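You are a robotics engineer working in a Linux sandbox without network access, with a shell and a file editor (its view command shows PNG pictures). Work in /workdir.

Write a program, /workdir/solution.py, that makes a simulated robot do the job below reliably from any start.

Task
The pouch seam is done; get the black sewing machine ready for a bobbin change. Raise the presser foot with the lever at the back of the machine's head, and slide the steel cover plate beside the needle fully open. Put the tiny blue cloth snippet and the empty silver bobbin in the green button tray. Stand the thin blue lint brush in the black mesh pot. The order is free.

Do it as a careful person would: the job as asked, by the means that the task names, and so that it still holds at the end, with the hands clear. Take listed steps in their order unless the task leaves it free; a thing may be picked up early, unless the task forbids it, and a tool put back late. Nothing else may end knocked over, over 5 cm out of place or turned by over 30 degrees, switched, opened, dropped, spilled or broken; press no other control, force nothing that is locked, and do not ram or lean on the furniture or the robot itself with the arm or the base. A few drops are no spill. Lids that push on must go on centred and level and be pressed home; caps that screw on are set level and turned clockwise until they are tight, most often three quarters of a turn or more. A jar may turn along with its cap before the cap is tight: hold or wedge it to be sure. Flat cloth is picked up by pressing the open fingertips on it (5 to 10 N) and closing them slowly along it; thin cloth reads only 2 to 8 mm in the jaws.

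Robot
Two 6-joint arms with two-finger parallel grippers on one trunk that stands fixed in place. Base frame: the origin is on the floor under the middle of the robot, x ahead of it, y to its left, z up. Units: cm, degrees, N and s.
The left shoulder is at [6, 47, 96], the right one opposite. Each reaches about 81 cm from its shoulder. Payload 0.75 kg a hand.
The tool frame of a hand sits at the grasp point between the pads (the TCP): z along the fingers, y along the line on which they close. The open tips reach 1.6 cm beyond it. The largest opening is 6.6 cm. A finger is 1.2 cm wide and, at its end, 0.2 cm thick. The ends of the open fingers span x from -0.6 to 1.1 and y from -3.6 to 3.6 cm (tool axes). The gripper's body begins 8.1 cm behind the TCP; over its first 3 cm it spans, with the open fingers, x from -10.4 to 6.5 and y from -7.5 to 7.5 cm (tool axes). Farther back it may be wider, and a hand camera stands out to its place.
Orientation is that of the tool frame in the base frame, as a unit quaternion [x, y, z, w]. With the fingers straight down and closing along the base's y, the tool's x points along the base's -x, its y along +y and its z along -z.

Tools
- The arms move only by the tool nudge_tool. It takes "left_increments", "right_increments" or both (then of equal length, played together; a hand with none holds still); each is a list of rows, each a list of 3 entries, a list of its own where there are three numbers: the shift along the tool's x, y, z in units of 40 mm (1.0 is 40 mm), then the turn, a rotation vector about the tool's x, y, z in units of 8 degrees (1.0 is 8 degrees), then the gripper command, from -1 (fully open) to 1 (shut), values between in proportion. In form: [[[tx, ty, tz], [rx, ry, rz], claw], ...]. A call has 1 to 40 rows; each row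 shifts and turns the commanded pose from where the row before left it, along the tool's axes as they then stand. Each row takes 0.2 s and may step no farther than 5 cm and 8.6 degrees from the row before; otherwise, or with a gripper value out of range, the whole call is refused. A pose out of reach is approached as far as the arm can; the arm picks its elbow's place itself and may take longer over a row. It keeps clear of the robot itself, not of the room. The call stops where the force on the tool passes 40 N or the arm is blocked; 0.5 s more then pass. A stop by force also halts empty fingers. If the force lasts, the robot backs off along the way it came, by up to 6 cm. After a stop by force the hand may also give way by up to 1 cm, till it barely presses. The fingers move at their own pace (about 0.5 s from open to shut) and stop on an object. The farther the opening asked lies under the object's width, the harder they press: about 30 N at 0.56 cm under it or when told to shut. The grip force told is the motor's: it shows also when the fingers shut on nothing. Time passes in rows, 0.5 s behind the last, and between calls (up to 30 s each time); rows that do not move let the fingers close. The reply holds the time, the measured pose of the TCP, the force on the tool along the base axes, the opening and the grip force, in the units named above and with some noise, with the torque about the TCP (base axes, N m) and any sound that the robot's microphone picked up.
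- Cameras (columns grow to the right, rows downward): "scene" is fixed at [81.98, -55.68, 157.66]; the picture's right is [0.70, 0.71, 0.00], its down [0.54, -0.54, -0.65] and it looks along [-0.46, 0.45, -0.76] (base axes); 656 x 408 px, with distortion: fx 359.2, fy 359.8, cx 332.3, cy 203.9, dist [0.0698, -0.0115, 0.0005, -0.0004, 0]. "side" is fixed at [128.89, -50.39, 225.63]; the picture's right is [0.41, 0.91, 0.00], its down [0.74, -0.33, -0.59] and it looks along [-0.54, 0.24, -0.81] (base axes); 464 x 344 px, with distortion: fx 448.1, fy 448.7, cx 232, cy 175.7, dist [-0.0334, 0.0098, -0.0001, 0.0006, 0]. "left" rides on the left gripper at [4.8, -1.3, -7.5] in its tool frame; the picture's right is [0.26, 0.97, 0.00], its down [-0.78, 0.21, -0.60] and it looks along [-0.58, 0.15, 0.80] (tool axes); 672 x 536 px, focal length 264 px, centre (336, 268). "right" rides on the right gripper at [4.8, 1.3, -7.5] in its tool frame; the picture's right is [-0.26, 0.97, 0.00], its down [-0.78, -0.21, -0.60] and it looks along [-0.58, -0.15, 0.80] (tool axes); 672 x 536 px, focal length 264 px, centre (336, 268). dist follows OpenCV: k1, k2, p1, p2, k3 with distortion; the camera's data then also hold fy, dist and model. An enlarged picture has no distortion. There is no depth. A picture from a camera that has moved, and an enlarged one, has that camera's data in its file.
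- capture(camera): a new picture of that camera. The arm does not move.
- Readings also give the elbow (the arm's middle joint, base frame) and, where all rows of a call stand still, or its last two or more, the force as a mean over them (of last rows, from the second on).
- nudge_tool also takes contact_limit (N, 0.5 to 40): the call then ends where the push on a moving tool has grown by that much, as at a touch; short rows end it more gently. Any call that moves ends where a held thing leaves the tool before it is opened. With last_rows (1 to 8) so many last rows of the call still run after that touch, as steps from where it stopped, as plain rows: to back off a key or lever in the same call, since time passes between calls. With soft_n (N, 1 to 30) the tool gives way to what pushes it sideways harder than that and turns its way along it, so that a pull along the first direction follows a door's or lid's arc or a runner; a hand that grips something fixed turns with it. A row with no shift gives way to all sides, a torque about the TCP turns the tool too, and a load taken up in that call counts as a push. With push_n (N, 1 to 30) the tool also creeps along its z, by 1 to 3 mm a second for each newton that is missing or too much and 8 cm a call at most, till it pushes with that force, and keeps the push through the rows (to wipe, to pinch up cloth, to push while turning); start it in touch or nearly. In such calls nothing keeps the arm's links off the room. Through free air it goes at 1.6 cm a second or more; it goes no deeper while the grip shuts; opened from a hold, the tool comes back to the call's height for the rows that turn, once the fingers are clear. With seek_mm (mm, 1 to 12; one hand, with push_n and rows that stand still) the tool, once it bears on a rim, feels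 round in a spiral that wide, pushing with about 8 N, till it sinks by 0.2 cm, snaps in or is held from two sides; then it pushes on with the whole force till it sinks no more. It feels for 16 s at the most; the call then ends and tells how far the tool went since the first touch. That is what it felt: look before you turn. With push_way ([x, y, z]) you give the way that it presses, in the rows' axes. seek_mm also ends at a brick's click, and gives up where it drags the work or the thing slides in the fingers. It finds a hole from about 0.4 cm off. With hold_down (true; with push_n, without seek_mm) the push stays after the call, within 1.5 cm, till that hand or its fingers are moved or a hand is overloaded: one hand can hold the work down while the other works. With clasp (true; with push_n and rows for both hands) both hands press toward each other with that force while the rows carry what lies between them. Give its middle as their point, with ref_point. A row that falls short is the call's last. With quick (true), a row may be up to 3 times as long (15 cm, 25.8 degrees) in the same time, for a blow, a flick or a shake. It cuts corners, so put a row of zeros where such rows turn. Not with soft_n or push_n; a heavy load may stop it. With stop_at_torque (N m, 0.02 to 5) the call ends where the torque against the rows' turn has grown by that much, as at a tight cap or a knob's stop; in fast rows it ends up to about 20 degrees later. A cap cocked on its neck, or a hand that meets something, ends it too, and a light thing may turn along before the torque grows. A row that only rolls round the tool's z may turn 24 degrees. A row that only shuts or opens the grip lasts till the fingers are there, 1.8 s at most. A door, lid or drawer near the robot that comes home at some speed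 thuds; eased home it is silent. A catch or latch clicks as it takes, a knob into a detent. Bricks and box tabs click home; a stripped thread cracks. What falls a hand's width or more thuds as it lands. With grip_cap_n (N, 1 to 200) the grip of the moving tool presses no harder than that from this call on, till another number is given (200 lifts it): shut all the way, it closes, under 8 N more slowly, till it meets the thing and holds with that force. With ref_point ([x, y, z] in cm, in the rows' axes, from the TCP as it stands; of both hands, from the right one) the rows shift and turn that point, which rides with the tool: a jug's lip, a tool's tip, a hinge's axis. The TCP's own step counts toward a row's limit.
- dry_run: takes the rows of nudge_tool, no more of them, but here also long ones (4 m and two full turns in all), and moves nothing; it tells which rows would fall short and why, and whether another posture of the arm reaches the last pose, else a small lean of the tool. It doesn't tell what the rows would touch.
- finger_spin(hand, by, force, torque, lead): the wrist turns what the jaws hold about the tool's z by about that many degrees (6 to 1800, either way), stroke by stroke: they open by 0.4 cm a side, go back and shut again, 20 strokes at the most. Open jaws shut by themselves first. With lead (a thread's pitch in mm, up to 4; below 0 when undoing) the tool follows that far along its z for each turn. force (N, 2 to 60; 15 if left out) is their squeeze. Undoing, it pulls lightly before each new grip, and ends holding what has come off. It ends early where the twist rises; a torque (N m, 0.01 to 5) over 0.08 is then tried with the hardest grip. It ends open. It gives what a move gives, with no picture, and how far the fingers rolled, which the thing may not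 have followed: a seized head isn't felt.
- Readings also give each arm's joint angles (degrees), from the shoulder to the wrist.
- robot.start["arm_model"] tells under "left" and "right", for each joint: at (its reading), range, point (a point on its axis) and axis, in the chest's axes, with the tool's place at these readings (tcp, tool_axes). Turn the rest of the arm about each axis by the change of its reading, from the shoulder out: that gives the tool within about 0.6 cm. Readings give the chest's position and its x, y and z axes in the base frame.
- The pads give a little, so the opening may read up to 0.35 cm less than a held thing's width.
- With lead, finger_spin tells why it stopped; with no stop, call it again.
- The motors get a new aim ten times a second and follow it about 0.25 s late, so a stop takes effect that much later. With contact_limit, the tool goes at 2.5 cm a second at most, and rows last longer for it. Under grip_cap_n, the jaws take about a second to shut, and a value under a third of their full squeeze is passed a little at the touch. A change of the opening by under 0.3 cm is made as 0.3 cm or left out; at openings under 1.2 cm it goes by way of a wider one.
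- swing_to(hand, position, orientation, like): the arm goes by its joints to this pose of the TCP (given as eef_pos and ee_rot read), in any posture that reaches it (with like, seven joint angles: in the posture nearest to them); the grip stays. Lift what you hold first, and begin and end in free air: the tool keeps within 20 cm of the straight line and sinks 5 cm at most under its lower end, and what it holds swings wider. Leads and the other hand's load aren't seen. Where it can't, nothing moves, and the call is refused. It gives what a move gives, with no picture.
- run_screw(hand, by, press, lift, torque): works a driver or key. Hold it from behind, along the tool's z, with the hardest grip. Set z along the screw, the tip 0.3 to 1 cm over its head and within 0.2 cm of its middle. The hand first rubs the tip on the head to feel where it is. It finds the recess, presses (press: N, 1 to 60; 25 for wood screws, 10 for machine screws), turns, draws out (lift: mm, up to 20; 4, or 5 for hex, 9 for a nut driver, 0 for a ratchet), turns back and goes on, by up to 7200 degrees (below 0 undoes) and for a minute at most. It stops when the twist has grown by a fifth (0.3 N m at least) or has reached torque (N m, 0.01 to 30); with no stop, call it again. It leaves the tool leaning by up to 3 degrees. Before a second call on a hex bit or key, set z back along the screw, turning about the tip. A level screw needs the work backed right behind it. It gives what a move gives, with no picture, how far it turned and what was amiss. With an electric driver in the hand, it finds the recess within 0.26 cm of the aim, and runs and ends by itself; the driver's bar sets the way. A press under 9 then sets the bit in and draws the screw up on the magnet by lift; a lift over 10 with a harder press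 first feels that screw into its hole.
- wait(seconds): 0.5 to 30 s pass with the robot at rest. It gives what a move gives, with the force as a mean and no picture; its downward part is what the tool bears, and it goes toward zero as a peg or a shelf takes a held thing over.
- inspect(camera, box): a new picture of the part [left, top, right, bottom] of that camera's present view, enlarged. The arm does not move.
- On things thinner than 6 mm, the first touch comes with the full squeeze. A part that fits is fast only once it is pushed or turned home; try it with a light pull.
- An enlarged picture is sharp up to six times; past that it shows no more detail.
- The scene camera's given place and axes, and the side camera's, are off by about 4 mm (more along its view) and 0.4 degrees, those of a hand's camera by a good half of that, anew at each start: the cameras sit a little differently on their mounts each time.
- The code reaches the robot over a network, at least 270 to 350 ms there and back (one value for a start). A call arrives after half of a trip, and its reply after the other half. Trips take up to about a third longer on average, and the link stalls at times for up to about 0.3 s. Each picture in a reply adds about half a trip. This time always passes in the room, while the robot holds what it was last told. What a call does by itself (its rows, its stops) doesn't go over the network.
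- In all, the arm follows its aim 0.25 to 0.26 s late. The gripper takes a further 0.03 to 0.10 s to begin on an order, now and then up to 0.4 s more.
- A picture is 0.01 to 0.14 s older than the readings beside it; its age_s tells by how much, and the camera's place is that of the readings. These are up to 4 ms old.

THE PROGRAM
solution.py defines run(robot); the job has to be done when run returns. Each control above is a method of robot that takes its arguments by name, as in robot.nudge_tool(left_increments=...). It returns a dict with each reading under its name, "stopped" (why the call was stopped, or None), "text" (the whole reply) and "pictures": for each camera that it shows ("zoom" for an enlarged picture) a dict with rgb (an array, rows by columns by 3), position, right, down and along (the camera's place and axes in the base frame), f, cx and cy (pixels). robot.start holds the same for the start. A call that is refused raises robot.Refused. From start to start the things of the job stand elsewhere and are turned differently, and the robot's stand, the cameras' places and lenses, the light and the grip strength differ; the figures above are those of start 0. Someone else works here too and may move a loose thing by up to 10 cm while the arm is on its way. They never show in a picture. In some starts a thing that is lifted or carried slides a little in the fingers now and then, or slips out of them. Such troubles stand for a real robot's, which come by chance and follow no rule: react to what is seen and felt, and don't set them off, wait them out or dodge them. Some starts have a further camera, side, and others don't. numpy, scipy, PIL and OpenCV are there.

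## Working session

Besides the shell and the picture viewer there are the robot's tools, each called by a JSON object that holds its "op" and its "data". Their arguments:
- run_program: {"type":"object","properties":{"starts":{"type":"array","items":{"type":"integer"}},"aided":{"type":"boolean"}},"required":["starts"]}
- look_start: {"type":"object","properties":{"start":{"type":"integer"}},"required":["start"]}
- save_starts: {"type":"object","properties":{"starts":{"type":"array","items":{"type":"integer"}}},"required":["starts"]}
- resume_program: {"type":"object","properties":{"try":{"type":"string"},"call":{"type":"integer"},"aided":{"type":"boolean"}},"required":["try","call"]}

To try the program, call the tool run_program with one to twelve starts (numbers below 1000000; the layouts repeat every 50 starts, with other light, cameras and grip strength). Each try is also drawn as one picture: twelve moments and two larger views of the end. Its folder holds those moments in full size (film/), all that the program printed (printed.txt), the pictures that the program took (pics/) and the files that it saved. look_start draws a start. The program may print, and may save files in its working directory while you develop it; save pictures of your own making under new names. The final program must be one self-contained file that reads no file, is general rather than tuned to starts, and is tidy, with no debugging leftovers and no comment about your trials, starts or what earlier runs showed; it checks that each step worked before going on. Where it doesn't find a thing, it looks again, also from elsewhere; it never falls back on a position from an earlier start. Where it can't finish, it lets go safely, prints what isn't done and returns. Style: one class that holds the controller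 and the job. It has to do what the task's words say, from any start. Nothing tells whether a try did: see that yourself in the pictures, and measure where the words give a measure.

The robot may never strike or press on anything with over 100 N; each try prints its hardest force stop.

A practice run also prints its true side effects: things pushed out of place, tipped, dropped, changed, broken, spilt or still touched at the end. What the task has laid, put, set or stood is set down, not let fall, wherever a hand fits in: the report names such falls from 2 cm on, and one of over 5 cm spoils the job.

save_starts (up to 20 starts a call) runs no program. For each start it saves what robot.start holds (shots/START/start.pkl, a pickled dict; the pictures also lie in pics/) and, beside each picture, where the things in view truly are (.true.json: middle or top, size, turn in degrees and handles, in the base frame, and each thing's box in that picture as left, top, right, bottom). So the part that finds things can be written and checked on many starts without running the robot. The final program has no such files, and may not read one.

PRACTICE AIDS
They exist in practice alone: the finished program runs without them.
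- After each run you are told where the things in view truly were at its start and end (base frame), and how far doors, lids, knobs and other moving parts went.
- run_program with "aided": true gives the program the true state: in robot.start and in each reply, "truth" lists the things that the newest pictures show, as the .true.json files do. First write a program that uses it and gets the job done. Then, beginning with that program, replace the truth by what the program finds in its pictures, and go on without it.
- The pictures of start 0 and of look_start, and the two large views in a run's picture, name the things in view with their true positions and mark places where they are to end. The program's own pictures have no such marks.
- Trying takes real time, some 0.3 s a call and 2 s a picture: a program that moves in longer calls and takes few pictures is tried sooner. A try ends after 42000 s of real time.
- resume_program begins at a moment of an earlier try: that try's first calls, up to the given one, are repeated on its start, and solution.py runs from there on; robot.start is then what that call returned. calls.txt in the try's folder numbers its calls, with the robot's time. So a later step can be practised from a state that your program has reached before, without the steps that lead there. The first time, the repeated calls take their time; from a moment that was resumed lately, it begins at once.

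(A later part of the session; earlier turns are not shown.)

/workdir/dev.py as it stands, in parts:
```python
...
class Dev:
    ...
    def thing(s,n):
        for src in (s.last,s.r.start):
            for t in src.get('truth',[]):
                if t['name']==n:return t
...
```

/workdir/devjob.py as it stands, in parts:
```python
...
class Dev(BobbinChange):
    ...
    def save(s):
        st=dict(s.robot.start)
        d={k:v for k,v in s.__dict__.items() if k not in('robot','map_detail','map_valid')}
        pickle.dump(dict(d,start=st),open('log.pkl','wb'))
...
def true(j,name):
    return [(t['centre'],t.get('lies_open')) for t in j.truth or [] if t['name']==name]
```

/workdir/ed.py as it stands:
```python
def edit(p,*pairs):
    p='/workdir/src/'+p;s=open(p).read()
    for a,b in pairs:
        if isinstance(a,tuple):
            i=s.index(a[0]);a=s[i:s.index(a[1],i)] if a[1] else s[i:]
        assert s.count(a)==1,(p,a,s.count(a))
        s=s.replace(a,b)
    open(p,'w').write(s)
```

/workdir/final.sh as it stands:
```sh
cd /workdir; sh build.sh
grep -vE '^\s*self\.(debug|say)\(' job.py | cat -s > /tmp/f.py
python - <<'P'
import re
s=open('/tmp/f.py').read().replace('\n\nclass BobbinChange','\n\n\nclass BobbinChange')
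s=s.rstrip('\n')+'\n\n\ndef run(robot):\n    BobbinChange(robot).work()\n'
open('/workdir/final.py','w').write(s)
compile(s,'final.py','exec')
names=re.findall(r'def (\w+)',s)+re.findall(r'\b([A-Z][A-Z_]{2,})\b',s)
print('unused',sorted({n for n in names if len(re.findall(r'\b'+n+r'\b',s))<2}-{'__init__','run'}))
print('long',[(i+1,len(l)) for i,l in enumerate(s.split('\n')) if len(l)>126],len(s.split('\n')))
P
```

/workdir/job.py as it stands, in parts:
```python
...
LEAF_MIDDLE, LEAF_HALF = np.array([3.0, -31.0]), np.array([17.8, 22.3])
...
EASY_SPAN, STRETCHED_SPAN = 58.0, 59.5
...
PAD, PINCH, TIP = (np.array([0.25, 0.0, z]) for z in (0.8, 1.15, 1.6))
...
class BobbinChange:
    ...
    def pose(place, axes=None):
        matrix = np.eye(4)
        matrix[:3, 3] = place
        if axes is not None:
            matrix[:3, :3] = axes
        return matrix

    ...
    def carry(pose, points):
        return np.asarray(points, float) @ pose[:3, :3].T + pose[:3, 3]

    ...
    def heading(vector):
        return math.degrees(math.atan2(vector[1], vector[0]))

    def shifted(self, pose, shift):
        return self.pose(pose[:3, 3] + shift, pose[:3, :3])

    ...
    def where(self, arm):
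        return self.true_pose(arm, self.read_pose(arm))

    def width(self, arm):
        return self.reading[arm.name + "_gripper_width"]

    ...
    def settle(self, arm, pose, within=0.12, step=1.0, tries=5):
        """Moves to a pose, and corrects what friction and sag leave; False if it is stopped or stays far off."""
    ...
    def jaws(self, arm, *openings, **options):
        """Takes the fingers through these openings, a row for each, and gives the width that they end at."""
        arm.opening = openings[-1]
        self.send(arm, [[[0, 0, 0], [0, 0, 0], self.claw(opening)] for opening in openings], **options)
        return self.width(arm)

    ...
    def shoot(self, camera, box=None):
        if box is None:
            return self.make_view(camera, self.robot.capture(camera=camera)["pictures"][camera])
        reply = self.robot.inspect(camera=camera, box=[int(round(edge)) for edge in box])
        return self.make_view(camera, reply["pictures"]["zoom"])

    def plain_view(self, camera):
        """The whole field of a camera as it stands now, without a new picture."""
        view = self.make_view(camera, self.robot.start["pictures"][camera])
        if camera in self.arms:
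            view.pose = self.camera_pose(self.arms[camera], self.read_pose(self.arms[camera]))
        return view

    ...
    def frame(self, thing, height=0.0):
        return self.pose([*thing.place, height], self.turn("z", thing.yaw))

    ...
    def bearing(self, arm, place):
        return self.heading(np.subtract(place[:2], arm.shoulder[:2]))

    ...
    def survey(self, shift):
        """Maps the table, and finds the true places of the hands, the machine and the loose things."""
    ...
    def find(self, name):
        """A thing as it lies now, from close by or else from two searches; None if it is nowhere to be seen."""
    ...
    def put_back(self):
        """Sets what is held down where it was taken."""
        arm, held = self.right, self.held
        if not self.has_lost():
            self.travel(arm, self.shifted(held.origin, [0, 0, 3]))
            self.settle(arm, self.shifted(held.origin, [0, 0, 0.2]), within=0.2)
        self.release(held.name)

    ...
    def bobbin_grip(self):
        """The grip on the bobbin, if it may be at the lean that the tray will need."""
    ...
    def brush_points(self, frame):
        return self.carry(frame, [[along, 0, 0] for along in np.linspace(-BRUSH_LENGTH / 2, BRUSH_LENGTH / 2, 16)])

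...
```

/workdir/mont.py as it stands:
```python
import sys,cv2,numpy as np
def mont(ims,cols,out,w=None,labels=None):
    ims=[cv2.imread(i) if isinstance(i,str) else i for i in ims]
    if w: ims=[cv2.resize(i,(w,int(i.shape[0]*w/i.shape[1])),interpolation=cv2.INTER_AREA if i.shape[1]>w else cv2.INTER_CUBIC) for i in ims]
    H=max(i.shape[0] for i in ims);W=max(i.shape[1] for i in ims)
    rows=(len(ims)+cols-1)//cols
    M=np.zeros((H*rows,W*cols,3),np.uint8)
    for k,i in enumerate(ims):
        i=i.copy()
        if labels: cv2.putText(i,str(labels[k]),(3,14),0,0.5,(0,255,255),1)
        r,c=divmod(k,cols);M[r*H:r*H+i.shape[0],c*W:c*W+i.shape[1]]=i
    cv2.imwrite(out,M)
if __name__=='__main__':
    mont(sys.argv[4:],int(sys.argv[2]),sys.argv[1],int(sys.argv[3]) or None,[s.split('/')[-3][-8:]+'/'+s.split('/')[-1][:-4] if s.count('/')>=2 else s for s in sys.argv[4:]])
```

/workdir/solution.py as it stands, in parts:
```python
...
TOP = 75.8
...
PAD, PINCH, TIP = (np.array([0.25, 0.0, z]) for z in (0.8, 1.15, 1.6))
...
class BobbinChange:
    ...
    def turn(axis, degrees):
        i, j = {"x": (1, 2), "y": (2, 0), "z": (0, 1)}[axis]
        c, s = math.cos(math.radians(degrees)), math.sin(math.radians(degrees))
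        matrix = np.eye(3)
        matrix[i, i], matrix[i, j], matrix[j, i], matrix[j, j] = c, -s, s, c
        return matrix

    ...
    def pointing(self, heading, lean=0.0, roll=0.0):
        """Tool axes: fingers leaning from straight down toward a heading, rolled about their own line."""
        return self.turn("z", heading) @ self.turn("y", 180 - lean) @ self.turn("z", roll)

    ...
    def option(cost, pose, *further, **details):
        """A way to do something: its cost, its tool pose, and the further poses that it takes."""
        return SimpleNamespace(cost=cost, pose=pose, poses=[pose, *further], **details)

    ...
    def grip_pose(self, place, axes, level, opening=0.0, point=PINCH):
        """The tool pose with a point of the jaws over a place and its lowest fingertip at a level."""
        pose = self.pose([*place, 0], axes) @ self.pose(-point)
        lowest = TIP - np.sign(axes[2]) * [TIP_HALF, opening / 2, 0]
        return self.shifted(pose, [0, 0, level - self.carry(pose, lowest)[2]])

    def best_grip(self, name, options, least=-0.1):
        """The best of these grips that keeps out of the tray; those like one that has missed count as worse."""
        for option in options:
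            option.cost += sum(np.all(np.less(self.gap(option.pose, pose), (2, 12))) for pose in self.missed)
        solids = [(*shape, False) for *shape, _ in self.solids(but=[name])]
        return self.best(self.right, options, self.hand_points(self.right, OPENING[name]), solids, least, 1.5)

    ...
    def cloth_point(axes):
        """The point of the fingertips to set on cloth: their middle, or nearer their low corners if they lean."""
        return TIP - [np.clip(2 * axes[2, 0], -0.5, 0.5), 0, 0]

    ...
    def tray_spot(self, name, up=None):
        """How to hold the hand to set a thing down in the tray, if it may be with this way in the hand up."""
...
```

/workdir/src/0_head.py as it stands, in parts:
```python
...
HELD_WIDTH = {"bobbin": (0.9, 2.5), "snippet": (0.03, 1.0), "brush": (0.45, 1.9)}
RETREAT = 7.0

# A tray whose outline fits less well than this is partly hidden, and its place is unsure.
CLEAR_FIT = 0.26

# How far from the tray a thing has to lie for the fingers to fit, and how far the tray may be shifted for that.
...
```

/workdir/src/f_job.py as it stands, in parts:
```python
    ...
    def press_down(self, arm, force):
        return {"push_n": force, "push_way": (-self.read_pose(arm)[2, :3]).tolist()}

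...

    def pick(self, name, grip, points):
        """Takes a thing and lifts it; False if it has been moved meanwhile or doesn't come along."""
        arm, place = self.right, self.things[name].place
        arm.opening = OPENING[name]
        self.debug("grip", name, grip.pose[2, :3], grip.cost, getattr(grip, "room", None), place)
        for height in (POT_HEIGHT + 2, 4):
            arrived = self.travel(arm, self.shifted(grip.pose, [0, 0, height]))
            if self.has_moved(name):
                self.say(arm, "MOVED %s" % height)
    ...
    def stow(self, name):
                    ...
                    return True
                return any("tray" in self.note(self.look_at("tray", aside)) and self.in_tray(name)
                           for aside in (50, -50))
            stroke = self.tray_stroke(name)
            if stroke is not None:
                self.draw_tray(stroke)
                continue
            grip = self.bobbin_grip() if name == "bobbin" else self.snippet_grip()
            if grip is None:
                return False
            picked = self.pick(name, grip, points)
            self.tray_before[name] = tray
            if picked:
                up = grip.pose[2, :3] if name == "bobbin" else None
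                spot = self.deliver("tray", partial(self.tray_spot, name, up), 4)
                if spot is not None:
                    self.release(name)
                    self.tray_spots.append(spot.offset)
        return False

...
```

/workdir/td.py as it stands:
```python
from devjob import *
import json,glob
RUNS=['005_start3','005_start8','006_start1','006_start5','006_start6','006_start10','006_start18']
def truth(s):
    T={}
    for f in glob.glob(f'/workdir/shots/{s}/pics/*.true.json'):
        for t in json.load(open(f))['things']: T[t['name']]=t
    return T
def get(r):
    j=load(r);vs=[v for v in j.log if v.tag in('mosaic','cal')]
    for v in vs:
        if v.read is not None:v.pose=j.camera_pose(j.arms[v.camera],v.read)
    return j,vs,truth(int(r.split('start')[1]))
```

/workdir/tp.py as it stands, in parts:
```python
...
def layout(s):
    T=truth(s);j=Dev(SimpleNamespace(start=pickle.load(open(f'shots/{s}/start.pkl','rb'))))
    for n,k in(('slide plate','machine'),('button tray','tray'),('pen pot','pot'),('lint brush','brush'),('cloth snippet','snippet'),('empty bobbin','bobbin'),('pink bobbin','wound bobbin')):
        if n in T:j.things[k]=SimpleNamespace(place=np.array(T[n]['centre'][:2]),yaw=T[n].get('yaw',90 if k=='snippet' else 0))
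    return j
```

{"op": "resume_program", "data": {"try": "049_start432", "call": 169, "aided": true}}

```text
start 432: the program ran to its end; ended at 389 s after 11 calls; force stops 0; side effects: empty bobbin is still touched; picture: runs/052_start432/film.png
truly, at the start (base frame, cm): presser foot lever middle [34.9, 20.3, 83.9], turned to -0.0 degrees (shut 0.0, open 80.0); slide plate middle [40.0, 15.6, 75.9], slid to 0.0 (shut 0.0, open 5.2); cloth snippet middle [37.2, -2.9, 76.0], its own corners [[37.8, -3.7, 75.8], [37.5, -1.6, 75.8], [36.7, -1.5, 76.0], [36.8, -4.0, 76.2]], 100% lying open; button tray middle [44.2, 1.0, 77.1], turned 74.0 degrees; empty bobbin middle [59.7, -11.5, 76.4], turned -68.0 degrees; lint brush middle [37.9, -19.6, 76.2], turned 42.0 degrees; pen pot middle [55.0, -20.9, 80.7], turned 20.0 degrees; foot pressure screw middle [38.2, 20.4, 95.6], turned to 0.0 degrees (shut -180.0, open 180.0); thread take-up lever middle [40.0, 18.7, 92.0], slid to -0.0 (shut -3.5, open 1.2); needle bar middle [39.6, 20.1, 86.5], slid to 0.77 (shut -0.3, open 2.9); thread tension dial middle [38.1, 17.8, 86.1], turned to 0.0 degrees (shut -120.0, open 120.0); navy thread spool middle [40.0, 41.8, 96.8], turned 90.0 degrees; presser foot middle [38.4, 20.0, 81.6], slid to -0.0 (shut 0.0, open 1.0); bobbin winder lever middle [36.9, 46.2, 95.4], turned to 0.0 degrees (shut 0.0, open 50.0); winder spindle middle [41.2, 45.8, 95.0], turned to 0.0 degrees (shut 0.0, open 360.0); button middle [40.8, -1.0, 76.4], turned -69.0 degrees
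truly, at the end (base frame, cm): presser foot lever middle [33.0, 20.3, 88.2], turned to 80.0 degrees (shut 0.0, open 80.0); slide plate middle [40.0, 10.4, 75.9], slid to 5.2 (shut 0.0, open 5.2); cloth snippet middle [45.5, 0.8, 76.8], its own corners [[45.8, 1.2, 76.8], [45.4, 1.3, 76.4], [44.7, 0.8, 76.3], [45.9, 0.1, 76.6]], 70% lying open; button tray middle [45.5, 0.6, 77.1], turned 78.0 degrees; empty bobbin middle [60.8, -11.8, 76.4], turned -78.0 degrees; lint brush middle [37.9, -19.6, 76.2], turned 42.0 degrees; pen pot middle [55.0, -20.9, 80.7], turned 20.0 degrees; button middle [47.7, -3.1, 76.4], turned 73.0 degrees; button middle [48.1, -0.7, 76.4], turned 110.0 degrees; button middle [45.3, -2.6, 76.4], turned -176.0 degrees; button middle [48.8, 2.1, 76.4], turned 147.0 degrees; table leaf middle [42.9, -15.1, 74.9], turned to -0.0 degrees (shut 0.0, open 119.0); button middle [45.8, -0.2, 76.4], turned -139.0 degrees; button middle [46.2, 2.1, 76.4], turned -102.0 degrees; button middle [42.3, -1.6, 76.4], turned -65.0 degrees; button middle [43.4, 0.6, 76.4], turned -28.0 degrees
truly, parts that move: presser foot lever turns from 0 (shut) to 80 (open) degrees: -0 at the start, -0 to 80 on the way, 80 at the end; slide plate slides from 0 (shut) to 52 (open) mm: 0 at the start, 0 to 52 on the way, 52 at the end; foot pressure screw turns from -180 (shut) to 180 (open) degrees: 0 at the start, 0 to 0 on the way, 0 at the end; thread take-up lever slides from -35 (shut) to 12 (open) mm: -0 at the start, -0 to -0 on the way, -0 at the end; needle bar slides from -3 (shut) to 29 (open) mm: 7.7 at the start, 7.7 to 7.7 on the way, 7.7 at the end; thread tension dial turns from -120 (shut) to 120 (open) degrees: 0 at the start, 0 to 0 on the way, 0 at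 the end; presser foot slides from 0 (shut) to 10 (open) mm: -0 at the start, -0 to 8.3 on the way, 8.3 at the end; bobbin winder lever turns from 0 (shut) to 50 (open) degrees: 0 at the start, 0 to 0 on the way, 0 at the end
start [59.26, -12.22, 78.01] [-20.1, -19.4, 6.9] 3.41 0.2 None [('empty bobbin', [59.7, -11.5, 76.4], 0)]
before None None None None None [('empty bobbin', [59.7, -11.5, 76.4], 0)]
2.8 [59.4, -12.08, 78.09] [-1.4, -1.0, 4.5] 2.79 0.0 None [('empty bobbin', [59.8, -11.5, 76.4], 0)]
 None None None None None [('empty bobbin', [59.8, -11.5, 76.4], 0)]
2.3 [59.35, -12.05, 78.05] [-20.3, -19.9, 5.1] 2.3 0.0 None [('empty bobbin', [60.0, -11.4, 76.4], 0)]
 None None None None None [('empty bobbin', [60.0, -11.4, 76.4], 0)]
1.9 [59.37, -12.03, 78.07] [-6.5, -6.5, 4.3] 1.9 0.0 None [('empty bobbin', [60.1, -11.3, 76.4], 0)]
 None None None None None [('empty bobbin', [60.1, -11.3, 76.4], 0)]
1.5 [59.33, -12.03, 78.06] [-21.2, -21.2, 4.9] 1.36 0.1 None [('empty bobbin', [60.5, -11.5, 76.4], 0)]
 None None None None None [('empty bobbin', [60.5, -11.5, 76.4], 0)]
0 [59.37, -11.94, 78.15] [-2.0, -1.6, 4.2] 0.0 25.2 None [('empty bobbin', [60.8, -11.8, 76.4], 0)]
 None None None None None [('empty bobbin', [60.8, -11.8, 76.4], 0)]
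```

```bash
cd /workdir && cp final_v5.py solution.py; R=$(ls runs | tail -1); echo $R; python - $R <<'E'
from PIL import Image, ImageDraw
import glob,os,sys
fs=[f for f in sorted(glob.glob(f'runs/{sys.argv[1]}/pics/*_zoom.png'))][-6:]
w,h=448,357
W=Image.new('RGB',(w*3,h*2))
for i,f in enumerate(fs):
    im=Image.open(f).convert('RGB').resize((w,h),Image.LANCZOS); ImageDraw.Draw(im).text((3,3),os.path.basename(f),fill='yellow'); W.paste(im,(w*(i%3),h*(i//3)))
W.save('v/b.png')
E
```

```text
052_start432
```

View /workdir/v/b.png

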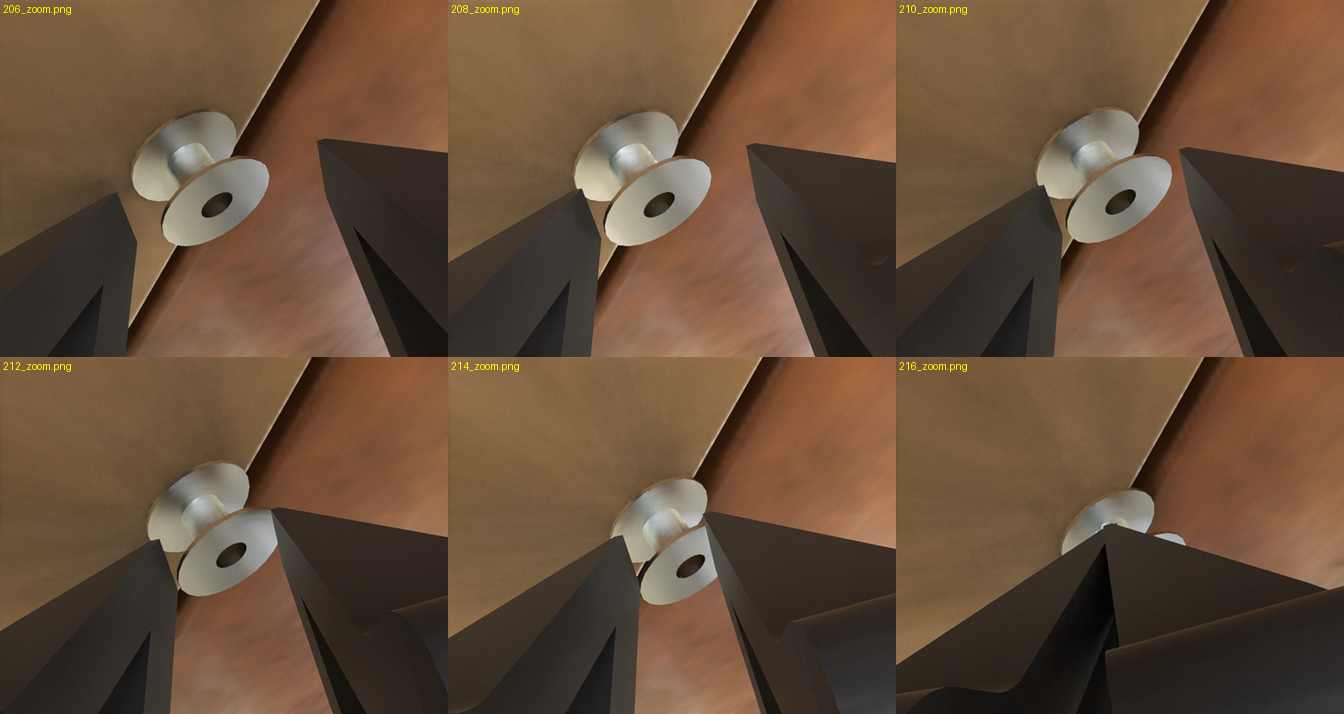

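{"op": "save_starts", "data": {"starts": [26,27,28,29,30,31,33,34,35,36,37,39,40,41,42,43,45,46,47,49]}}

```text
shots/26: start.pkl, pics/000_scene.true.json, pics/000_right.true.json, pics/000_left.true.json, pics/000_side.true.json
shots/27: start.pkl, pics/000_scene.true.json, pics/000_right.true.json, pics/000_left.true.json, pics/000_side.true.json
shots/28: start.pkl, pics/000_scene.true.json, pics/000_right.true.json, pics/000_left.true.json, pics/000_side.true.json
shots/29: start.pkl, pics/000_scene.true.json, pics/000_right.true.json, pics/000_left.true.json, pics/000_side.true.json
shots/30: start.pkl, pics/000_scene.true.json, pics/000_right.true.json, pics/000_left.true.json, pics/000_side.true.json
shots/31: start.pkl, pics/000_scene.true.json, pics/000_right.true.json, pics/000_left.true.json, pics/000_side.true.json
shots/33: start.pkl, pics/000_scene.true.json, pics/000_right.true.json, pics/000_left.true.json, pics/000_side.true.json
shots/34: start.pkl, pics/000_scene.true.json, pics/000_right.true.json, pics/000_left.true.json, pics/000_side.true.json
shots/35: start.pkl, pics/000_scene.true.json, pics/000_right.true.json, pics/000_left.true.json, pics/000_side.true.json
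shots/36: start.pkl, pics/000_scene.true.json, pics/000_right.true.json, pics/000_left.true.json, pics/000_side.true.json
shots/37: start.pkl, pics/000_scene.true.json, pics/000_right.true.json, pics/000_left.true.json, pics/000_side.true.json
shots/39: start.pkl, pics/000_scene.true.json, pics/000_right.true.json, pics/000_left.true.json, pics/000_side.true.json
shots/40: start.pkl, pics/000_scene.true.json, pics/000_right.true.json, pics/000_left.true.json, pics/000_side.true.json
shots/41: start.pkl, pics/000_scene.true.json, pics/000_right.true.json, pics/000_left.true.json, pics/000_side.true.json
shots/42: start.pkl, pics/000_scene.true.json, pics/000_right.true.json, pics/000_left.true.json, pics/000_side.true.json
shots/43: start.pkl, pics/000_scene.true.json, pics/000_right.true.json, pics/000_left.true.json, pics/000_side.true.json
shots/45: start.pkl, pics/000_scene.true.json, pics/000_right.true.json, pics/000_left.true.json, pics/000_side.true.json
shots/46: start.pkl, pics/000_scene.true.json, pics/000_right.true.json, pics/000_left.true.json, pics/000_side.true.json
shots/47: start.pkl, pics/000_scene.true.json, pics/000_right.true.json, pics/000_left.true.json, pics/000_side.true.json
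shots/49: start.pkl, pics/000_scene.true.json, pics/000_right.true.json, pics/000_left.true.json, pics/000_side.true.json
```

```bash
cd /workdir; cat tp.py; nproc; cat t8.py | head -30
```

```text
from td import *
def layout(s):
    T=truth(s);j=Dev(SimpleNamespace(start=pickle.load(open(f'shots/{s}/start.pkl','rb'))))
    for n,k in(('slide plate','machine'),('button tray','tray'),('pen pot','pot'),('lint brush','brush'),('cloth snippet','snippet'),('empty bobbin','bobbin'),('pink bobbin','wound bobbin')):
        if n in T:j.things[k]=SimpleNamespace(place=np.array(T[n]['centre'][:2]),yaw=T[n].get('yaw',90 if k=='snippet' else 0))
    return j
2
from tp import *
from mont import mont
ims=[]
def draw(j,label):
    im=np.full((420,420,3),255,np.uint8);m=j.things['machine']
    P=lambda p:(int((p[1]+52)*5),int((p[0]-5)*5))
    F=j.frame(m)
    def poly(F,h,c):cv2.polylines(im,[np.array([P(j.carry(F,[a*h[0],b*h[1],0])) for a,b in((1,1),(1,-1),(-1,-1),(-1,1))])],True,c,1)
    poly(F@j.pose([*LEAF_MIDDLE,0]),LEAF_HALF,(0,120,200));poly(F@j.pose([0,0,0]),(3,3),(0,0,0));poly(F@j.pose([0,6,0]),(3.5,3.8),(0,0,0))
    T=j.things
    poly(j.frame(T['tray']),(5,5),(0,160,0));cv2.circle(im,P(T['pot'].place),20,(0,0,0),2)
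    poly(j.frame(T['brush']),(7.5,.6),(255,0,0));cv2.circle(im,P(j.carry(j.frame(T['brush']),[7,0,0])),4,(0,0,0),-1)
    for n,c in(('bobbin',(128,128,128)),('wound bobbin',(255,0,255)),('snippet',(255,0,0))):
        if n in T:cv2.circle(im,P(T[n].place),5,c,-1)
    cv2.circle(im,P([6,-47]),8,(0,0,255),-1);cv2.line(im,P([20,-62]),P([20,62]),(0,0,0),1)
    cv2.putText(im,str(label),(380,20),0,.7,(0,0,0),2)
    return im
if __name__=='__main__':
    mont([draw(layout(s),s) for s in (3,5,6,8,14,18)],3,'v/a.png')
```

```bash
cd /workdir && cat > t46.py <<'E'
from tp import *
print=builtins.print
for s in range(50):
    j=layout(s);T=j.things;T['tray'].view=j.plain_view('scene');T.pop('snippet',None)
    if 'bobbin' not in T or 'pot' not in T:print(s,'missing');continue
    g=j.bobbin_grip();b=T['bobbin'].place;d=T['pot'].place-b
    far=np.linalg.norm(b-j.right.shoulder[:2]);rel=(j.heading(d)-j.bearing(j.right,b))%360-180
    if g is None:print(s,'NONE',round(far,1),round(np.linalg.norm(d),1),round(rel));continue
    bank=np.degrees(np.arcsin(g.pose[2,1]));lean=np.degrees(np.arcsin(g.pose[2,0]))
    print(s,'far %.1f pot %.1f at %4.0f | bank %3.0f lean %3.0f room %.1f cost %.1f'%(far,np.linalg.norm(d),rel,bank,lean,g.room,g.cost))
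E
python t46.py
```

```text
0 far 52.3 pot 16.1 at   96 | bank   0 lean -30 room 2.9 cost 0.4
1 far 51.1 pot 22.6 at   35 | bank   0 lean -30 room 2.2 cost 0.4
2 far 50.2 pot 17.6 at   99 | bank   0 lean -30 room 2.9 cost 0.5
3 far 60.4 pot 16.6 at   -7 | bank   0 lean -20 room 3.1 cost 0.2
4 far 52.6 pot 11.7 at   62 | bank   0 lean -40 room 2.3 cost 0.6
5 far 44.6 pot 9.5 at  137 | bank   0 lean -10 room 1.2 cost 0.3
6 far 54.4 pot 11.6 at   69 | bank   0 lean -30 room 2.9 cost 0.4
7 far 49.5 pot 11.8 at   74 | bank   0 lean -40 room 2.3 cost 0.6
8 far 57.3 pot 15.0 at   55 | bank   0 lean -30 room 1.5 cost 0.4
9 far 57.3 pot 21.1 at   65 | bank   0 lean -30 room 2.7 cost 0.4
10 far 62.3 pot 23.9 at   39 | bank   0 lean -40 room 2.3 cost 0.6
11 far 64.0 pot 28.3 at   24 | bank   0 lean -40 room 2.3 cost 0.9
12 far 60.9 pot 21.2 at   71 | bank   0 lean -40 room 2.3 cost 0.6
13 far 60.3 pot 13.2 at   59 | bank   0 lean -40 room 2.3 cost 0.6
14 far 59.1 pot 11.1 at   16 | bank   0 lean -10 room 1.0 cost 2.2
15 far 55.3 pot 16.8 at   42 | bank   0 lean -40 room 2.3 cost 0.6
16 far 57.7 pot 15.7 at    4 | bank   0 lean -40 room 2.2 cost 0.7
17 far 61.4 pot 10.1 at   60 | bank   0 lean -30 room 1.8 cost 1.2
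18 far 61.2 pot 9.2 at   45 | bank   0 lean -45 room 0.3 cost 4.8
19 far 59.7 pot 17.8 at   15 | bank   0 lean -30 room 1.9 cost 0.4
20 far 59.3 pot 20.3 at   30 | bank   0 lean -20 room 3.5 cost 0.2
21 far 56.4 pot 17.3 at   49 | bank   0 lean -30 room 2.9 cost 0.4
22 far 58.8 pot 21.9 at   65 | bank   0 lean -40 room 2.2 cost 0.6
23 far 53.4 pot 11.9 at   77 | bank   0 lean -10 room 1.6 cost 0.1
24 far 66.3 pot 9.4 at   42 | bank  12 lean -49 room 1.0 cost 5.0
25 far 60.3 pot 9.5 at   44 | bank   0 lean -45 room 1.9 cost 1.5
26 far 69.0 pot 24.2 at   28 | bank   0 lean -40 room 2.3 cost 1.7
27 far 55.1 pot 7.9 at   -7 | bank -12 lean -20 room 0.8 cost 5.3
28 far 55.4 pot 18.3 at   29 | bank   0 lean -30 room 2.9 cost 0.4
29 far 56.2 pot 15.0 at   77 | bank   0 lean -20 room 2.3 cost 0.2
30 far 62.2 pot 15.9 at    1 | bank   0 lean -30 room 1.6 cost 1.3
31 far 50.1 pot 11.0 at  116 | bank   0 lean -40 room 2.3 cost 0.6
32 far 64.4 pot 10.5 at   30 | bank  22 lean -32 room 1.1 cost 6.7
33 far 60.0 pot 7.9 at   60 | bank   0 lean -40 room 1.7 cost 1.3
34 far 50.1 pot 12.6 at   52 | bank   0 lean -10 room 1.7 cost 0.1
35 far 49.7 pot 11.2 at   63 | bank   0 lean -30 room 1.5 cost 0.5
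36 far 58.2 pot 30.7 at   28 | bank   0 lean -40 room 2.3 cost 0.6
37 far 50.3 pot 11.7 at  101 | bank   0 lean -30 room 2.3 cost 0.5
38 far 68.1 pot 19.0 at   39 | bank   0 lean -35 room 2.3 cost 1.9
39 far 55.5 pot 11.2 at   47 | bank   0 lean -30 room 1.9 cost 0.4
40 far 51.0 pot 15.3 at   21 | bank   0 lean -30 room 1.4 cost 0.5
41 far 49.1 pot 16.9 at   41 | bank   0 lean -40 room 1.8 cost 0.6
42 far 62.9 pot 16.7 at    2 | bank   0 lean -30 room 2.8 cost 0.4
43 far 51.9 pot 10.5 at   36 | bank   0 lean -40 room 2.3 cost 0.6
44 far 57.1 pot 8.2 at   53 | bank   0 lean -30 room 0.9 cost 1.4
45 far 65.1 pot 18.0 at   37 | bank  12 lean -24 room 1.2 cost 3.6
46 far 51.9 pot 8.5 at   75 | bank   0 lean -20 room 2.0 cost 0.3
47 far 56.8 pot 18.3 at   -6 | bank   0 lean -20 room 3.5 cost 0.2
48 far 68.7 pot 33.5 at   20 | bank   0 lean -35 room 2.4 cost 3.2
49 far 61.7 pot 13.1 at    3 | bank   0 lean -20 room 1.3 cost 1.7
```

```bash
cd /workdir && cat > t47.py <<'E'
"""MC of bobbin grips: moved things and mixed layouts"""
from tp import *
import copy,time
print=builtins.print
J=[layout(s) for s in range(50)];L=[copy.deepcopy(j.things) for j in J]
def pts(j,n,t):
    if n=='brush':return j.brush_points(j.frame(t))[:,:2],.7
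    if n=='tray':return j.carry(j.frame(t),[[x,y,0] for x in np.linspace(-4.5,4.5,7) for y in np.linspace(-4.5,4.5,7)])[:,:2],.5
    return t.place[None],{'pot':4}.get(n,1)
def ok(j,gap,names):
    T=j.things;m=T['machine'].place;N=[n for n in T if n!='machine'];P={n:pts(j,n,T[n]) for n in N}
    return all(np.linalg.norm(P[a][0][:,None]-P[b][0][None],axis=2).min()-P[a][1]-P[b][1]>gap for a,b in itertools.combinations(N,2) if a in names or b in names) and \
       all((np.abs(P[n][0]-m-LEAF_MIDDLE-[1,0])<LEAF_HALF+[1,0]-P[n][1]).all() for n in names if n!='tray')
def sample(seed):
    r=np.random.default_rng(seed);s=int(r.integers(50));j=J[s]
    for k in range(2000):
        j.things=T=copy.deepcopy(L[s]);T.pop('snippet',None);m=T['machine'].place
        if seed%2:
            n=('bobbin','pot')[seed//2%2];a=r.uniform(0,7);T[n].place=T[n].place+r.uniform(4,10)*np.array([np.cos(a),np.sin(a)])
            if ok(j,1.5,[n]):break
        else:
            same=[k for k in L if np.allclose(k['machine'].place,m,atol=5.1)]
            for n in('tray','pot','bobbin','brush'):
                k=same[r.integers(len(same))];T[n]=SimpleNamespace(place=k[n].place+(m-k['machine'].place)*.5+r.normal(size=2)*1.5,yaw=r.uniform(-180,180) if n!='pot' else 0)
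            if ok(j,2.9,['tray','pot','bobbin','brush']):break
    T['tray'].view=j.plain_view('scene');j.longest_span=EASY_SPAN;return j
if __name__=='__main__':
  for seed in range(int(sys.argv[1]),int(sys.argv[2])):
    j=sample(seed);T=j.things;t=time.time()
    for k,j.longest_span in enumerate((EASY_SPAN,STRETCHED_SPAN)):
        g=j.bobbin_grip()
        if g:break
    b=T['bobbin'].place;d=T['pot'].place-b
    print(seed,'moved' if seed%2 else 'mixed','none' if g is None else ('S' if k else 'b')+str(abs(round(np.degrees(np.arcsin(g.pose[2,1]))))),
          round(np.linalg.norm(b-j.right.shoulder[:2]),1),round(np.linalg.norm(d),1),round((j.heading(d)-j.bearing(j.right,b))%360-180),g and round(g.room,1),g and round(g.cost,1),round(time.time()-t,2),flush=True)
E
export OMP_NUM_THREADS=1; (timeout 550 python t47.py 0 400 > v/m1.txt & timeout 550 python t47.py 400 800 > v/m2.txt; wait); cat v/m1.txt v/m2.txt > v/m.txt; awk '{c[$2" "$3]++} END{for(k in c)print k,c[k]}' v/m.txt | sort; grep -E "none" v/m.txt | head -40; head -3 v/m.txt
```

```text
mixed b0 390
mixed b12 6
mixed b22 2
mixed none 2
moved S22 2
moved b0 366
moved b12 18
moved b22 7
moved none 7
106 mixed none 65.9 8.5 24 None None 1.7
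145 moved none 75.4 33.1 29 None None 0.95
205 moved none 74.3 32.4 30 None None 1.35
252 mixed none 72.6 15.4 25 None None 0.89
595 moved none 62.9 6.9 8 None None 2.12
711 moved none 61.4 6.8 -6 None None 2.5
713 moved none 73.3 18.0 36 None None 1.06
789 moved none 74.2 31.5 29 None None 1.22
791 moved none 60.4 7.2 -3 None None 2.75
0 mixed b0 62.4 13.0 82 1.7 1.0 0.52
1 moved b0 58.2 13.3 56 1.7 0.5 0.56
2 mixed b0 66.4 21.3 20 2.3 1.2 0.37
```

```bash
cd /workdir && cat > t48.py <<'E'
from tp import *
print=builtins.print
for s in (32,24,27,45):
  j=layout(s);T=j.things;T['tray'].view=j.plain_view('scene');T.pop('snippet',None);spot=j.tray_spot('bobbin')
  for j.longest_span in(EASY_SPAN,STRETCHED_SPAN):
    for b in(0,6,12,17,22):
        O=[]
        for h,bank,lean in itertools.product(range(0,360,15),{b,-b},range(-30,56,5)):
            axes=j.turn('z',h)@j.turn('x',bank)@j.pointing(0,lean)
            pose=j.grip_pose(T['bobbin'].place,axes,TOP+(.05 if b else .2),2.8,j.cloth_point(axes) if b else PINCH)
            O.append(j.option(abs(lean)/90+5*np.linalg.norm(axes[2]-spot.pose[2,:3]),pose,h=h,lean=lean,bank=bank))
        g=j.best_grip('bobbin',O)
        print(s,j.longest_span,b,g and (g.h,g.bank,g.lean,'room %.2f cost %.1f span %.1f'%(g.room,g.cost,np.linalg.norm(g.pose[:3,3]-j.right.palm*g.pose[:3,2]-j.right.shoulder))))
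E
python t48.py; grep -n "def press_down" -A3 solution.py; cat devplate.py
```

```text
32 58.0 0 (345, 0, 55, 'room 0.20 cost 8.9 span 55.0')
32 58.0 6 (345, -6, 50, 'room 0.76 cost 6.2 span 56.7')
32 58.0 12 (330, 12, 50, 'room 1.02 cost 5.5 span 56.3')
32 58.0 17 (315, 17, 35, 'room 1.50 cost 4.6 span 57.8')
32 58.0 22 (315, 22, 35, 'room 0.95 cost 4.8 span 56.4')
32 59.5 0 (345, 0, 55, 'room 0.20 cost 8.9 span 55.0')
32 59.5 6 (345, -6, 50, 'room 0.76 cost 6.2 span 56.7')
32 59.5 12 (45, -12, 15, 'room 0.92 cost 5.0 span 58.8')
32 59.5 17 (315, 17, 35, 'room 1.50 cost 4.6 span 57.8')
32 59.5 22 (45, -22, 15, 'room 1.46 cost 4.6 span 58.4')
24 58.0 0 (0, 0, 55, 'room 0.26 cost 6.6 span 54.4')
24 58.0 6 (345, 6, 45, 'room 0.92 cost 4.1 span 57.4')
24 58.0 12 (345, 12, 50, 'room 1.02 cost 3.8 span 55.8')
24 58.0 17 (345, 17, 50, 'room 0.70 cost 4.8 span 54.7')
24 58.0 22 (330, 22, 40, 'room 1.08 cost 4.4 span 56.6')
24 59.5 0 (0, 0, 55, 'room 0.26 cost 6.6 span 54.4')
24 59.5 6 (345, 6, 45, 'room 0.92 cost 4.1 span 57.4')
24 59.5 12 (345, 12, 50, 'room 1.02 cost 3.8 span 55.8')
24 59.5 17 (345, 17, 50, 'room 0.70 cost 4.8 span 54.7')
24 59.5 22 (330, 22, 40, 'room 1.08 cost 4.4 span 56.6')
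27 58.0 0 (180, 0, 5, 'room 0.48 cost 5.3 span 56.6')
27 58.0 6 (165, -6, 15, 'room 0.86 cost 4.1 span 57.8')
27 58.0 12 (150, -12, 25, 'room 0.95 cost 4.4 span 57.8')
27 58.0 17 (150, -17, 25, 'room 0.74 cost 4.8 span 56.7')
27 58.0 22 (150, -22, 30, 'room 1.01 cost 4.9 span 57.1')
27 59.5 0 (165, 0, 10, 'room 0.88 cost 4.1 span 57.9')
27 59.5 6 (165, -6, 15, 'room 0.86 cost 4.1 span 57.8')
27 59.5 12 (165, -12, 20, 'room 1.10 cost 4.3 span 58.3')
27 59.5 17 (150, -17, 30, 'room 1.26 cost 4.7 span 58.1')
27 59.5 22 (150, -22, 30, 'room 1.01 cost 4.9 span 57.1')
45 58.0 0 (75, 0, 35, 'room 0.86 cost 4.0 span 56.5')
45 58.0 6 (0, 6, 25, 'room 1.18 cost 2.8 span 57.1')
45 58.0 12 (0, 12, 25, 'room 1.31 cost 2.3 span 55.8')
45 58.0 17 (0, 17, 25, 'room 1.44 cost 2.3 span 54.8')
45 58.0 22 (345, 22, 25, 'room 1.54 cost 2.5 span 54.0')
45 59.5 0 (15, 0, 20, 'room 0.94 cost 3.6 span 58.6')
45 59.5 6 (0, 6, 25, 'room 1.18 cost 2.8 span 57.1')
45 59.5 12 (0, 12, 25, 'room 1.31 cost 2.3 span 55.8')
45 59.5 17 (0, 17, 25, 'room 1.44 cost 2.3 span 54.8')
45 59.5 22 (345, 22, 25, 'room 1.54 cost 2.5 span 54.0')
1199:    def press_down(self, arm, force):
1200-        return {"push_n": force, "push_way": (-self.read_pose(arm)[2, :3]).tolist()}
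1201-
1202-    def lift_off(self, arm):
import sys
sys.path.insert(0,'/workdir')
from devjob import *
def run(robot):
    j=Dev(robot)
    try:
        j.survey([0,0,0]);j.debug('plate',j.open_plate())
    finally:
        j.save()
```

```bash
cd /workdir && cp -r src src_v5 && grep -n "def bobbin_grip" -A12 src/f_job.py && grep -n "self.pinch_cloth()" -B3 -A12 src/f_job.py && grep -n "def work" -A22 src/f_job.py && grep -n "longest_span" src/*.py
```

```text
359:    def bobbin_grip(self):
360-        """The grip on the bobbin, if it may be at the lean that the tray will need."""
361-        spot, options = self.tray_spot("bobbin"), []
362-        for heading, bank, lean in itertools.product(range(0, 360, 15), (0, -12, 12, -22, 22), range(-30, 56, 5)):
363-            axes = self.turn("z", heading) @ self.turn("x", bank) @ self.pointing(0, lean)
364-            tipping = 0 if spot is None else 5 * np.linalg.norm(axes[2] - spot.pose[2, :3])
365-            level = TOP + (0.05 if bank else 0.2)
366-            pose = self.grip_pose(self.things["bobbin"].place, axes, level, OPENING["bobbin"] - 0.6)
367-            options.append(self.option(abs(lean) / 90 + abs(bank) / 10 + tipping, pose))
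368-        return self.best_grip("bobbin", options)
369-
370-    def stow(self, name):
371-        """Puts the snippet or the bobbin in the tray."""
221-            return False
222-        self.say(arm, "at %s" % pose[:3, 3])
223-        if name == "snippet":
224:            self.pinch_cloth()
225-        else:
226-            self.jaws(arm, 0)
227-        self.say(arm, "shut")
228-        if self.holds(name):
229-            self.held = SimpleNamespace(name=name, points=points, origin=pose)
230-            self.settle(arm, self.shifted(pose, [0, 0, 3]), within=0.8, step=0.6)
231-            self.say(arm, "lifted")
232-        if self.held is None or self.has_lost():
233-            self.release(name)
234-            return False
235-        self.missed.clear()
236-        del self.things[name]
532:    def work(self):
533-        steps = {"foot": self.raise_foot, "plate": self.open_plate, "snippet": partial(self.stow, "snippet"),
534-                 "bobbin": partial(self.stow, "bobbin"), "brush": self.stand_brush}
535-        undone = list(steps)
536-        surveyed = any(self.attempt(self.survey, shift) for shift in ([0, 0, 0], [2, -3, 3], [-2, 2, 1]))
537-        self.debug({name: (thing.place, round(thing.yaw)) for name, thing in self.things.items()})
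538-        for _ in range(3):
539-            if not (surveyed and undone):
540-                break
541-            for name in list(undone):
542-                if self.attempt(steps[name]):
543-                    undone.remove(name)
544-                if self.held is not None:
545-                    self.attempt(self.put_back)
546-                self.debug("==", name, name not in undone, self.reading["clock"])
547-            undone += self.attempt(self.strays, [name for name in OPENING if name not in undone]) or []
548-            self.longest_span = STRETCHED_SPAN
549-        for arm in self.arms.values():
550-            self.attempt(self.park, arm)
551-        print("Not done: " + "; ".join(STEPS[name] for name in undone) if undone else "All done.")
src/0_head.py:108:        self.longest_span = EASY_SPAN
src/d_plan.py:51:            if not 21 < span < self.longest_span:
src/d_plan.py:98:            return np.linalg.norm(pose[:3, 3] - arm.palm * pose[:3, 2] - arm.shoulder) < self.longest_span + 1
src/f_job.py:548:            self.longest_span = STRETCHED_SPAN
```

```bash
cd /workdir && python - <<'E'
from ed import edit
edit('f_job.py',
('''(0, -12, 12, -22, 22), range(-30, 56, 5)):''','''BOBBIN_BANKS, range(-30, 56, 5)):'''),
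('''abs(lean) / 90 + abs(bank) / 10 + tipping, pose))''','''abs(lean) / 90 + abs(bank) / 8 + tipping, pose))'''),
('''        else:
            self.jaws(arm, 0)
        self.say(arm, "shut")''','''        else:
            self.pinch_solid()
        self.say(arm, "shut")'''),
('''    def pick(self, name, grip, points):''','''    def pinch_solid(self):
        """Shuts the jaws; a banked hand first feels for the table, or its upper finger might pass over the thing."""
        arm = self.right
        if abs(self.where(arm)[2, 1]) > 0.15:
            self.jaws(arm, *[arm.opening - 0.7] * 7, **self.press_down(arm, 3))
            self.say(arm, "felt")
        self.jaws(arm, 0)

    def pick(self, name, grip, points):'''),
('''            if grip is None:
                return False
            picked =''','''            if grip is None:
                if self.longest_span == STRETCHED_SPAN:
                    return False
                self.longest_span = STRETCHED_SPAN
                continue
            picked ='''),
('''        for _ in range(3):
            if not (surveyed and undone):
                break
            for name in list(undone):
''','''        for span in (EASY_SPAN, STRETCHED_SPAN, STRETCHED_SPAN):
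            if not (surveyed and undone):
                break
            for name in list(undone):
                self.longest_span = span
'''),
('''            self.longest_span = STRETCHED_SPAN
        for arm in self.arms.values():''','''        for arm in self.arms.values():'''))
edit('0_head.py',('''RETREAT = 7.0
''','''RETREAT = 7.0

# How far the line of the jaws may slope with both fingertips still under the bobbin's upper flange.
BOBBIN_BANKS = (0, -6, 6, -12, 12, -17, 17)
'''))
E
sh final.sh; grep -n "debug\|\.say(" src/f_job.py | sed -n 1,40p | cut -c1-150 | grep -n "grip" 
export OMP_NUM_THREADS=1; python t46.py | grep -v "bank   0"
(timeout 520 python t47.py 0 400 > v/m1.txt & timeout 520 python t47.py 400 800 > v/m2.txt; wait); cat v/m1.txt v/m2.txt > v/mb.txt; awk '{c[$2" "$3]++} END{for(k in c)print k,c[k]}' v/mb.txt | sort; grep -E "none" v/mb.txt | head -40
```

```text
unused ['CHAIN_APPROX_NONE', 'INTER_NEAREST', 'MORPH_CLOSE', 'MORPH_ELLIPSE', 'MORPH_OPEN', 'RETR_EXTERNAL', 'TM_CCORR_NORMED', 'WARP_INVERSE_MAP']
long [] 1651
10:216:        self.debug("grip", name, grip.pose[2, :3], grip.cost, getattr(grip, "room", None), place)
24 far 66.3 pot 9.4 at   42 | bank   6 lean -45 room 1.0 cost 4.8
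32 far 64.4 pot 10.5 at   30 | bank  12 lean -49 room 1.0 cost 7.0
45 far 65.1 pot 18.0 at   37 | bank   6 lean -25 room 1.0 cost 3.7
mixed b0 389
mixed b12 4
mixed b6 5
mixed none 2
moved S17 3
moved S6 1
moved b0 364
moved b12 7
moved b17 3
moved b6 14
moved none 8
106 mixed none 65.9 8.5 24 None None 2.53
145 moved none 75.4 33.1 29 None None 1.15
205 moved none 74.3 32.4 30 None None 1.33
252 mixed none 72.6 15.4 25 None None 1.2
595 moved none 62.9 6.9 8 None None 3.12
607 moved none 61.7 8.0 17 None None 3.95
711 moved none 61.4 6.8 -6 None None 3.67
713 moved none 73.3 18.0 36 None None 1.48
789 moved none 74.2 31.5 29 None None 1.32
791 moved none 60.4 7.2 -3 None None 4.64
```

```bash
cd /workdir && cmp solution.py final_v5.py; cat > devbob.py <<'E'
import sys
sys.path.insert(0,'/workdir')
from devjob import *
import job
def run(robot):
    j=Dev(robot)
    try:
        j.survey([0,0,0]);j.find('tray');j.find('pot')
        points = TIP + np.array(list(itertools.product((-1, 1), (-1, 1), (-0.5, 0.6))))
        for banks in (job.BOBBIN_BANKS,(17,),(-17,),(12,-12),(6,-6)):
            job.BOBBIN_BANKS=banks;j.missed.clear()
            if j.find('bobbin') is None:builtins.print('lost');break
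            g=j.bobbin_grip()
            if g is None:builtins.print(banks,'no grip');continue
            t0=true(j,'empty bobbin');n=len(j.moves)
            ok=j.pick('bobbin',g,points);w=j.width(j.right)
            if ok:
                j.settle(j.right,j.shifted(g.pose,[0,0,6]),within=.8);j.shoot('right');t1=[(t['centre'],t.get('tilt')) for t in j.truth if t['name']=='empty bobbin']
                pl=j.held.origin[:2,3];j.put_back();j.things['bobbin']=SimpleNamespace(place=pl,yaw=0.0)
            else:t1=None
            builtins.print('bank %.0f lean %.0f room %.1f'%(*np.degrees(np.arcsin(g.pose[2,[1,0]])),g.room),ok,w,t0 and t0[0][0],t1)
    finally:
        j.save()
E
cp devbob.py solution.py
```

```text
(no output)
```

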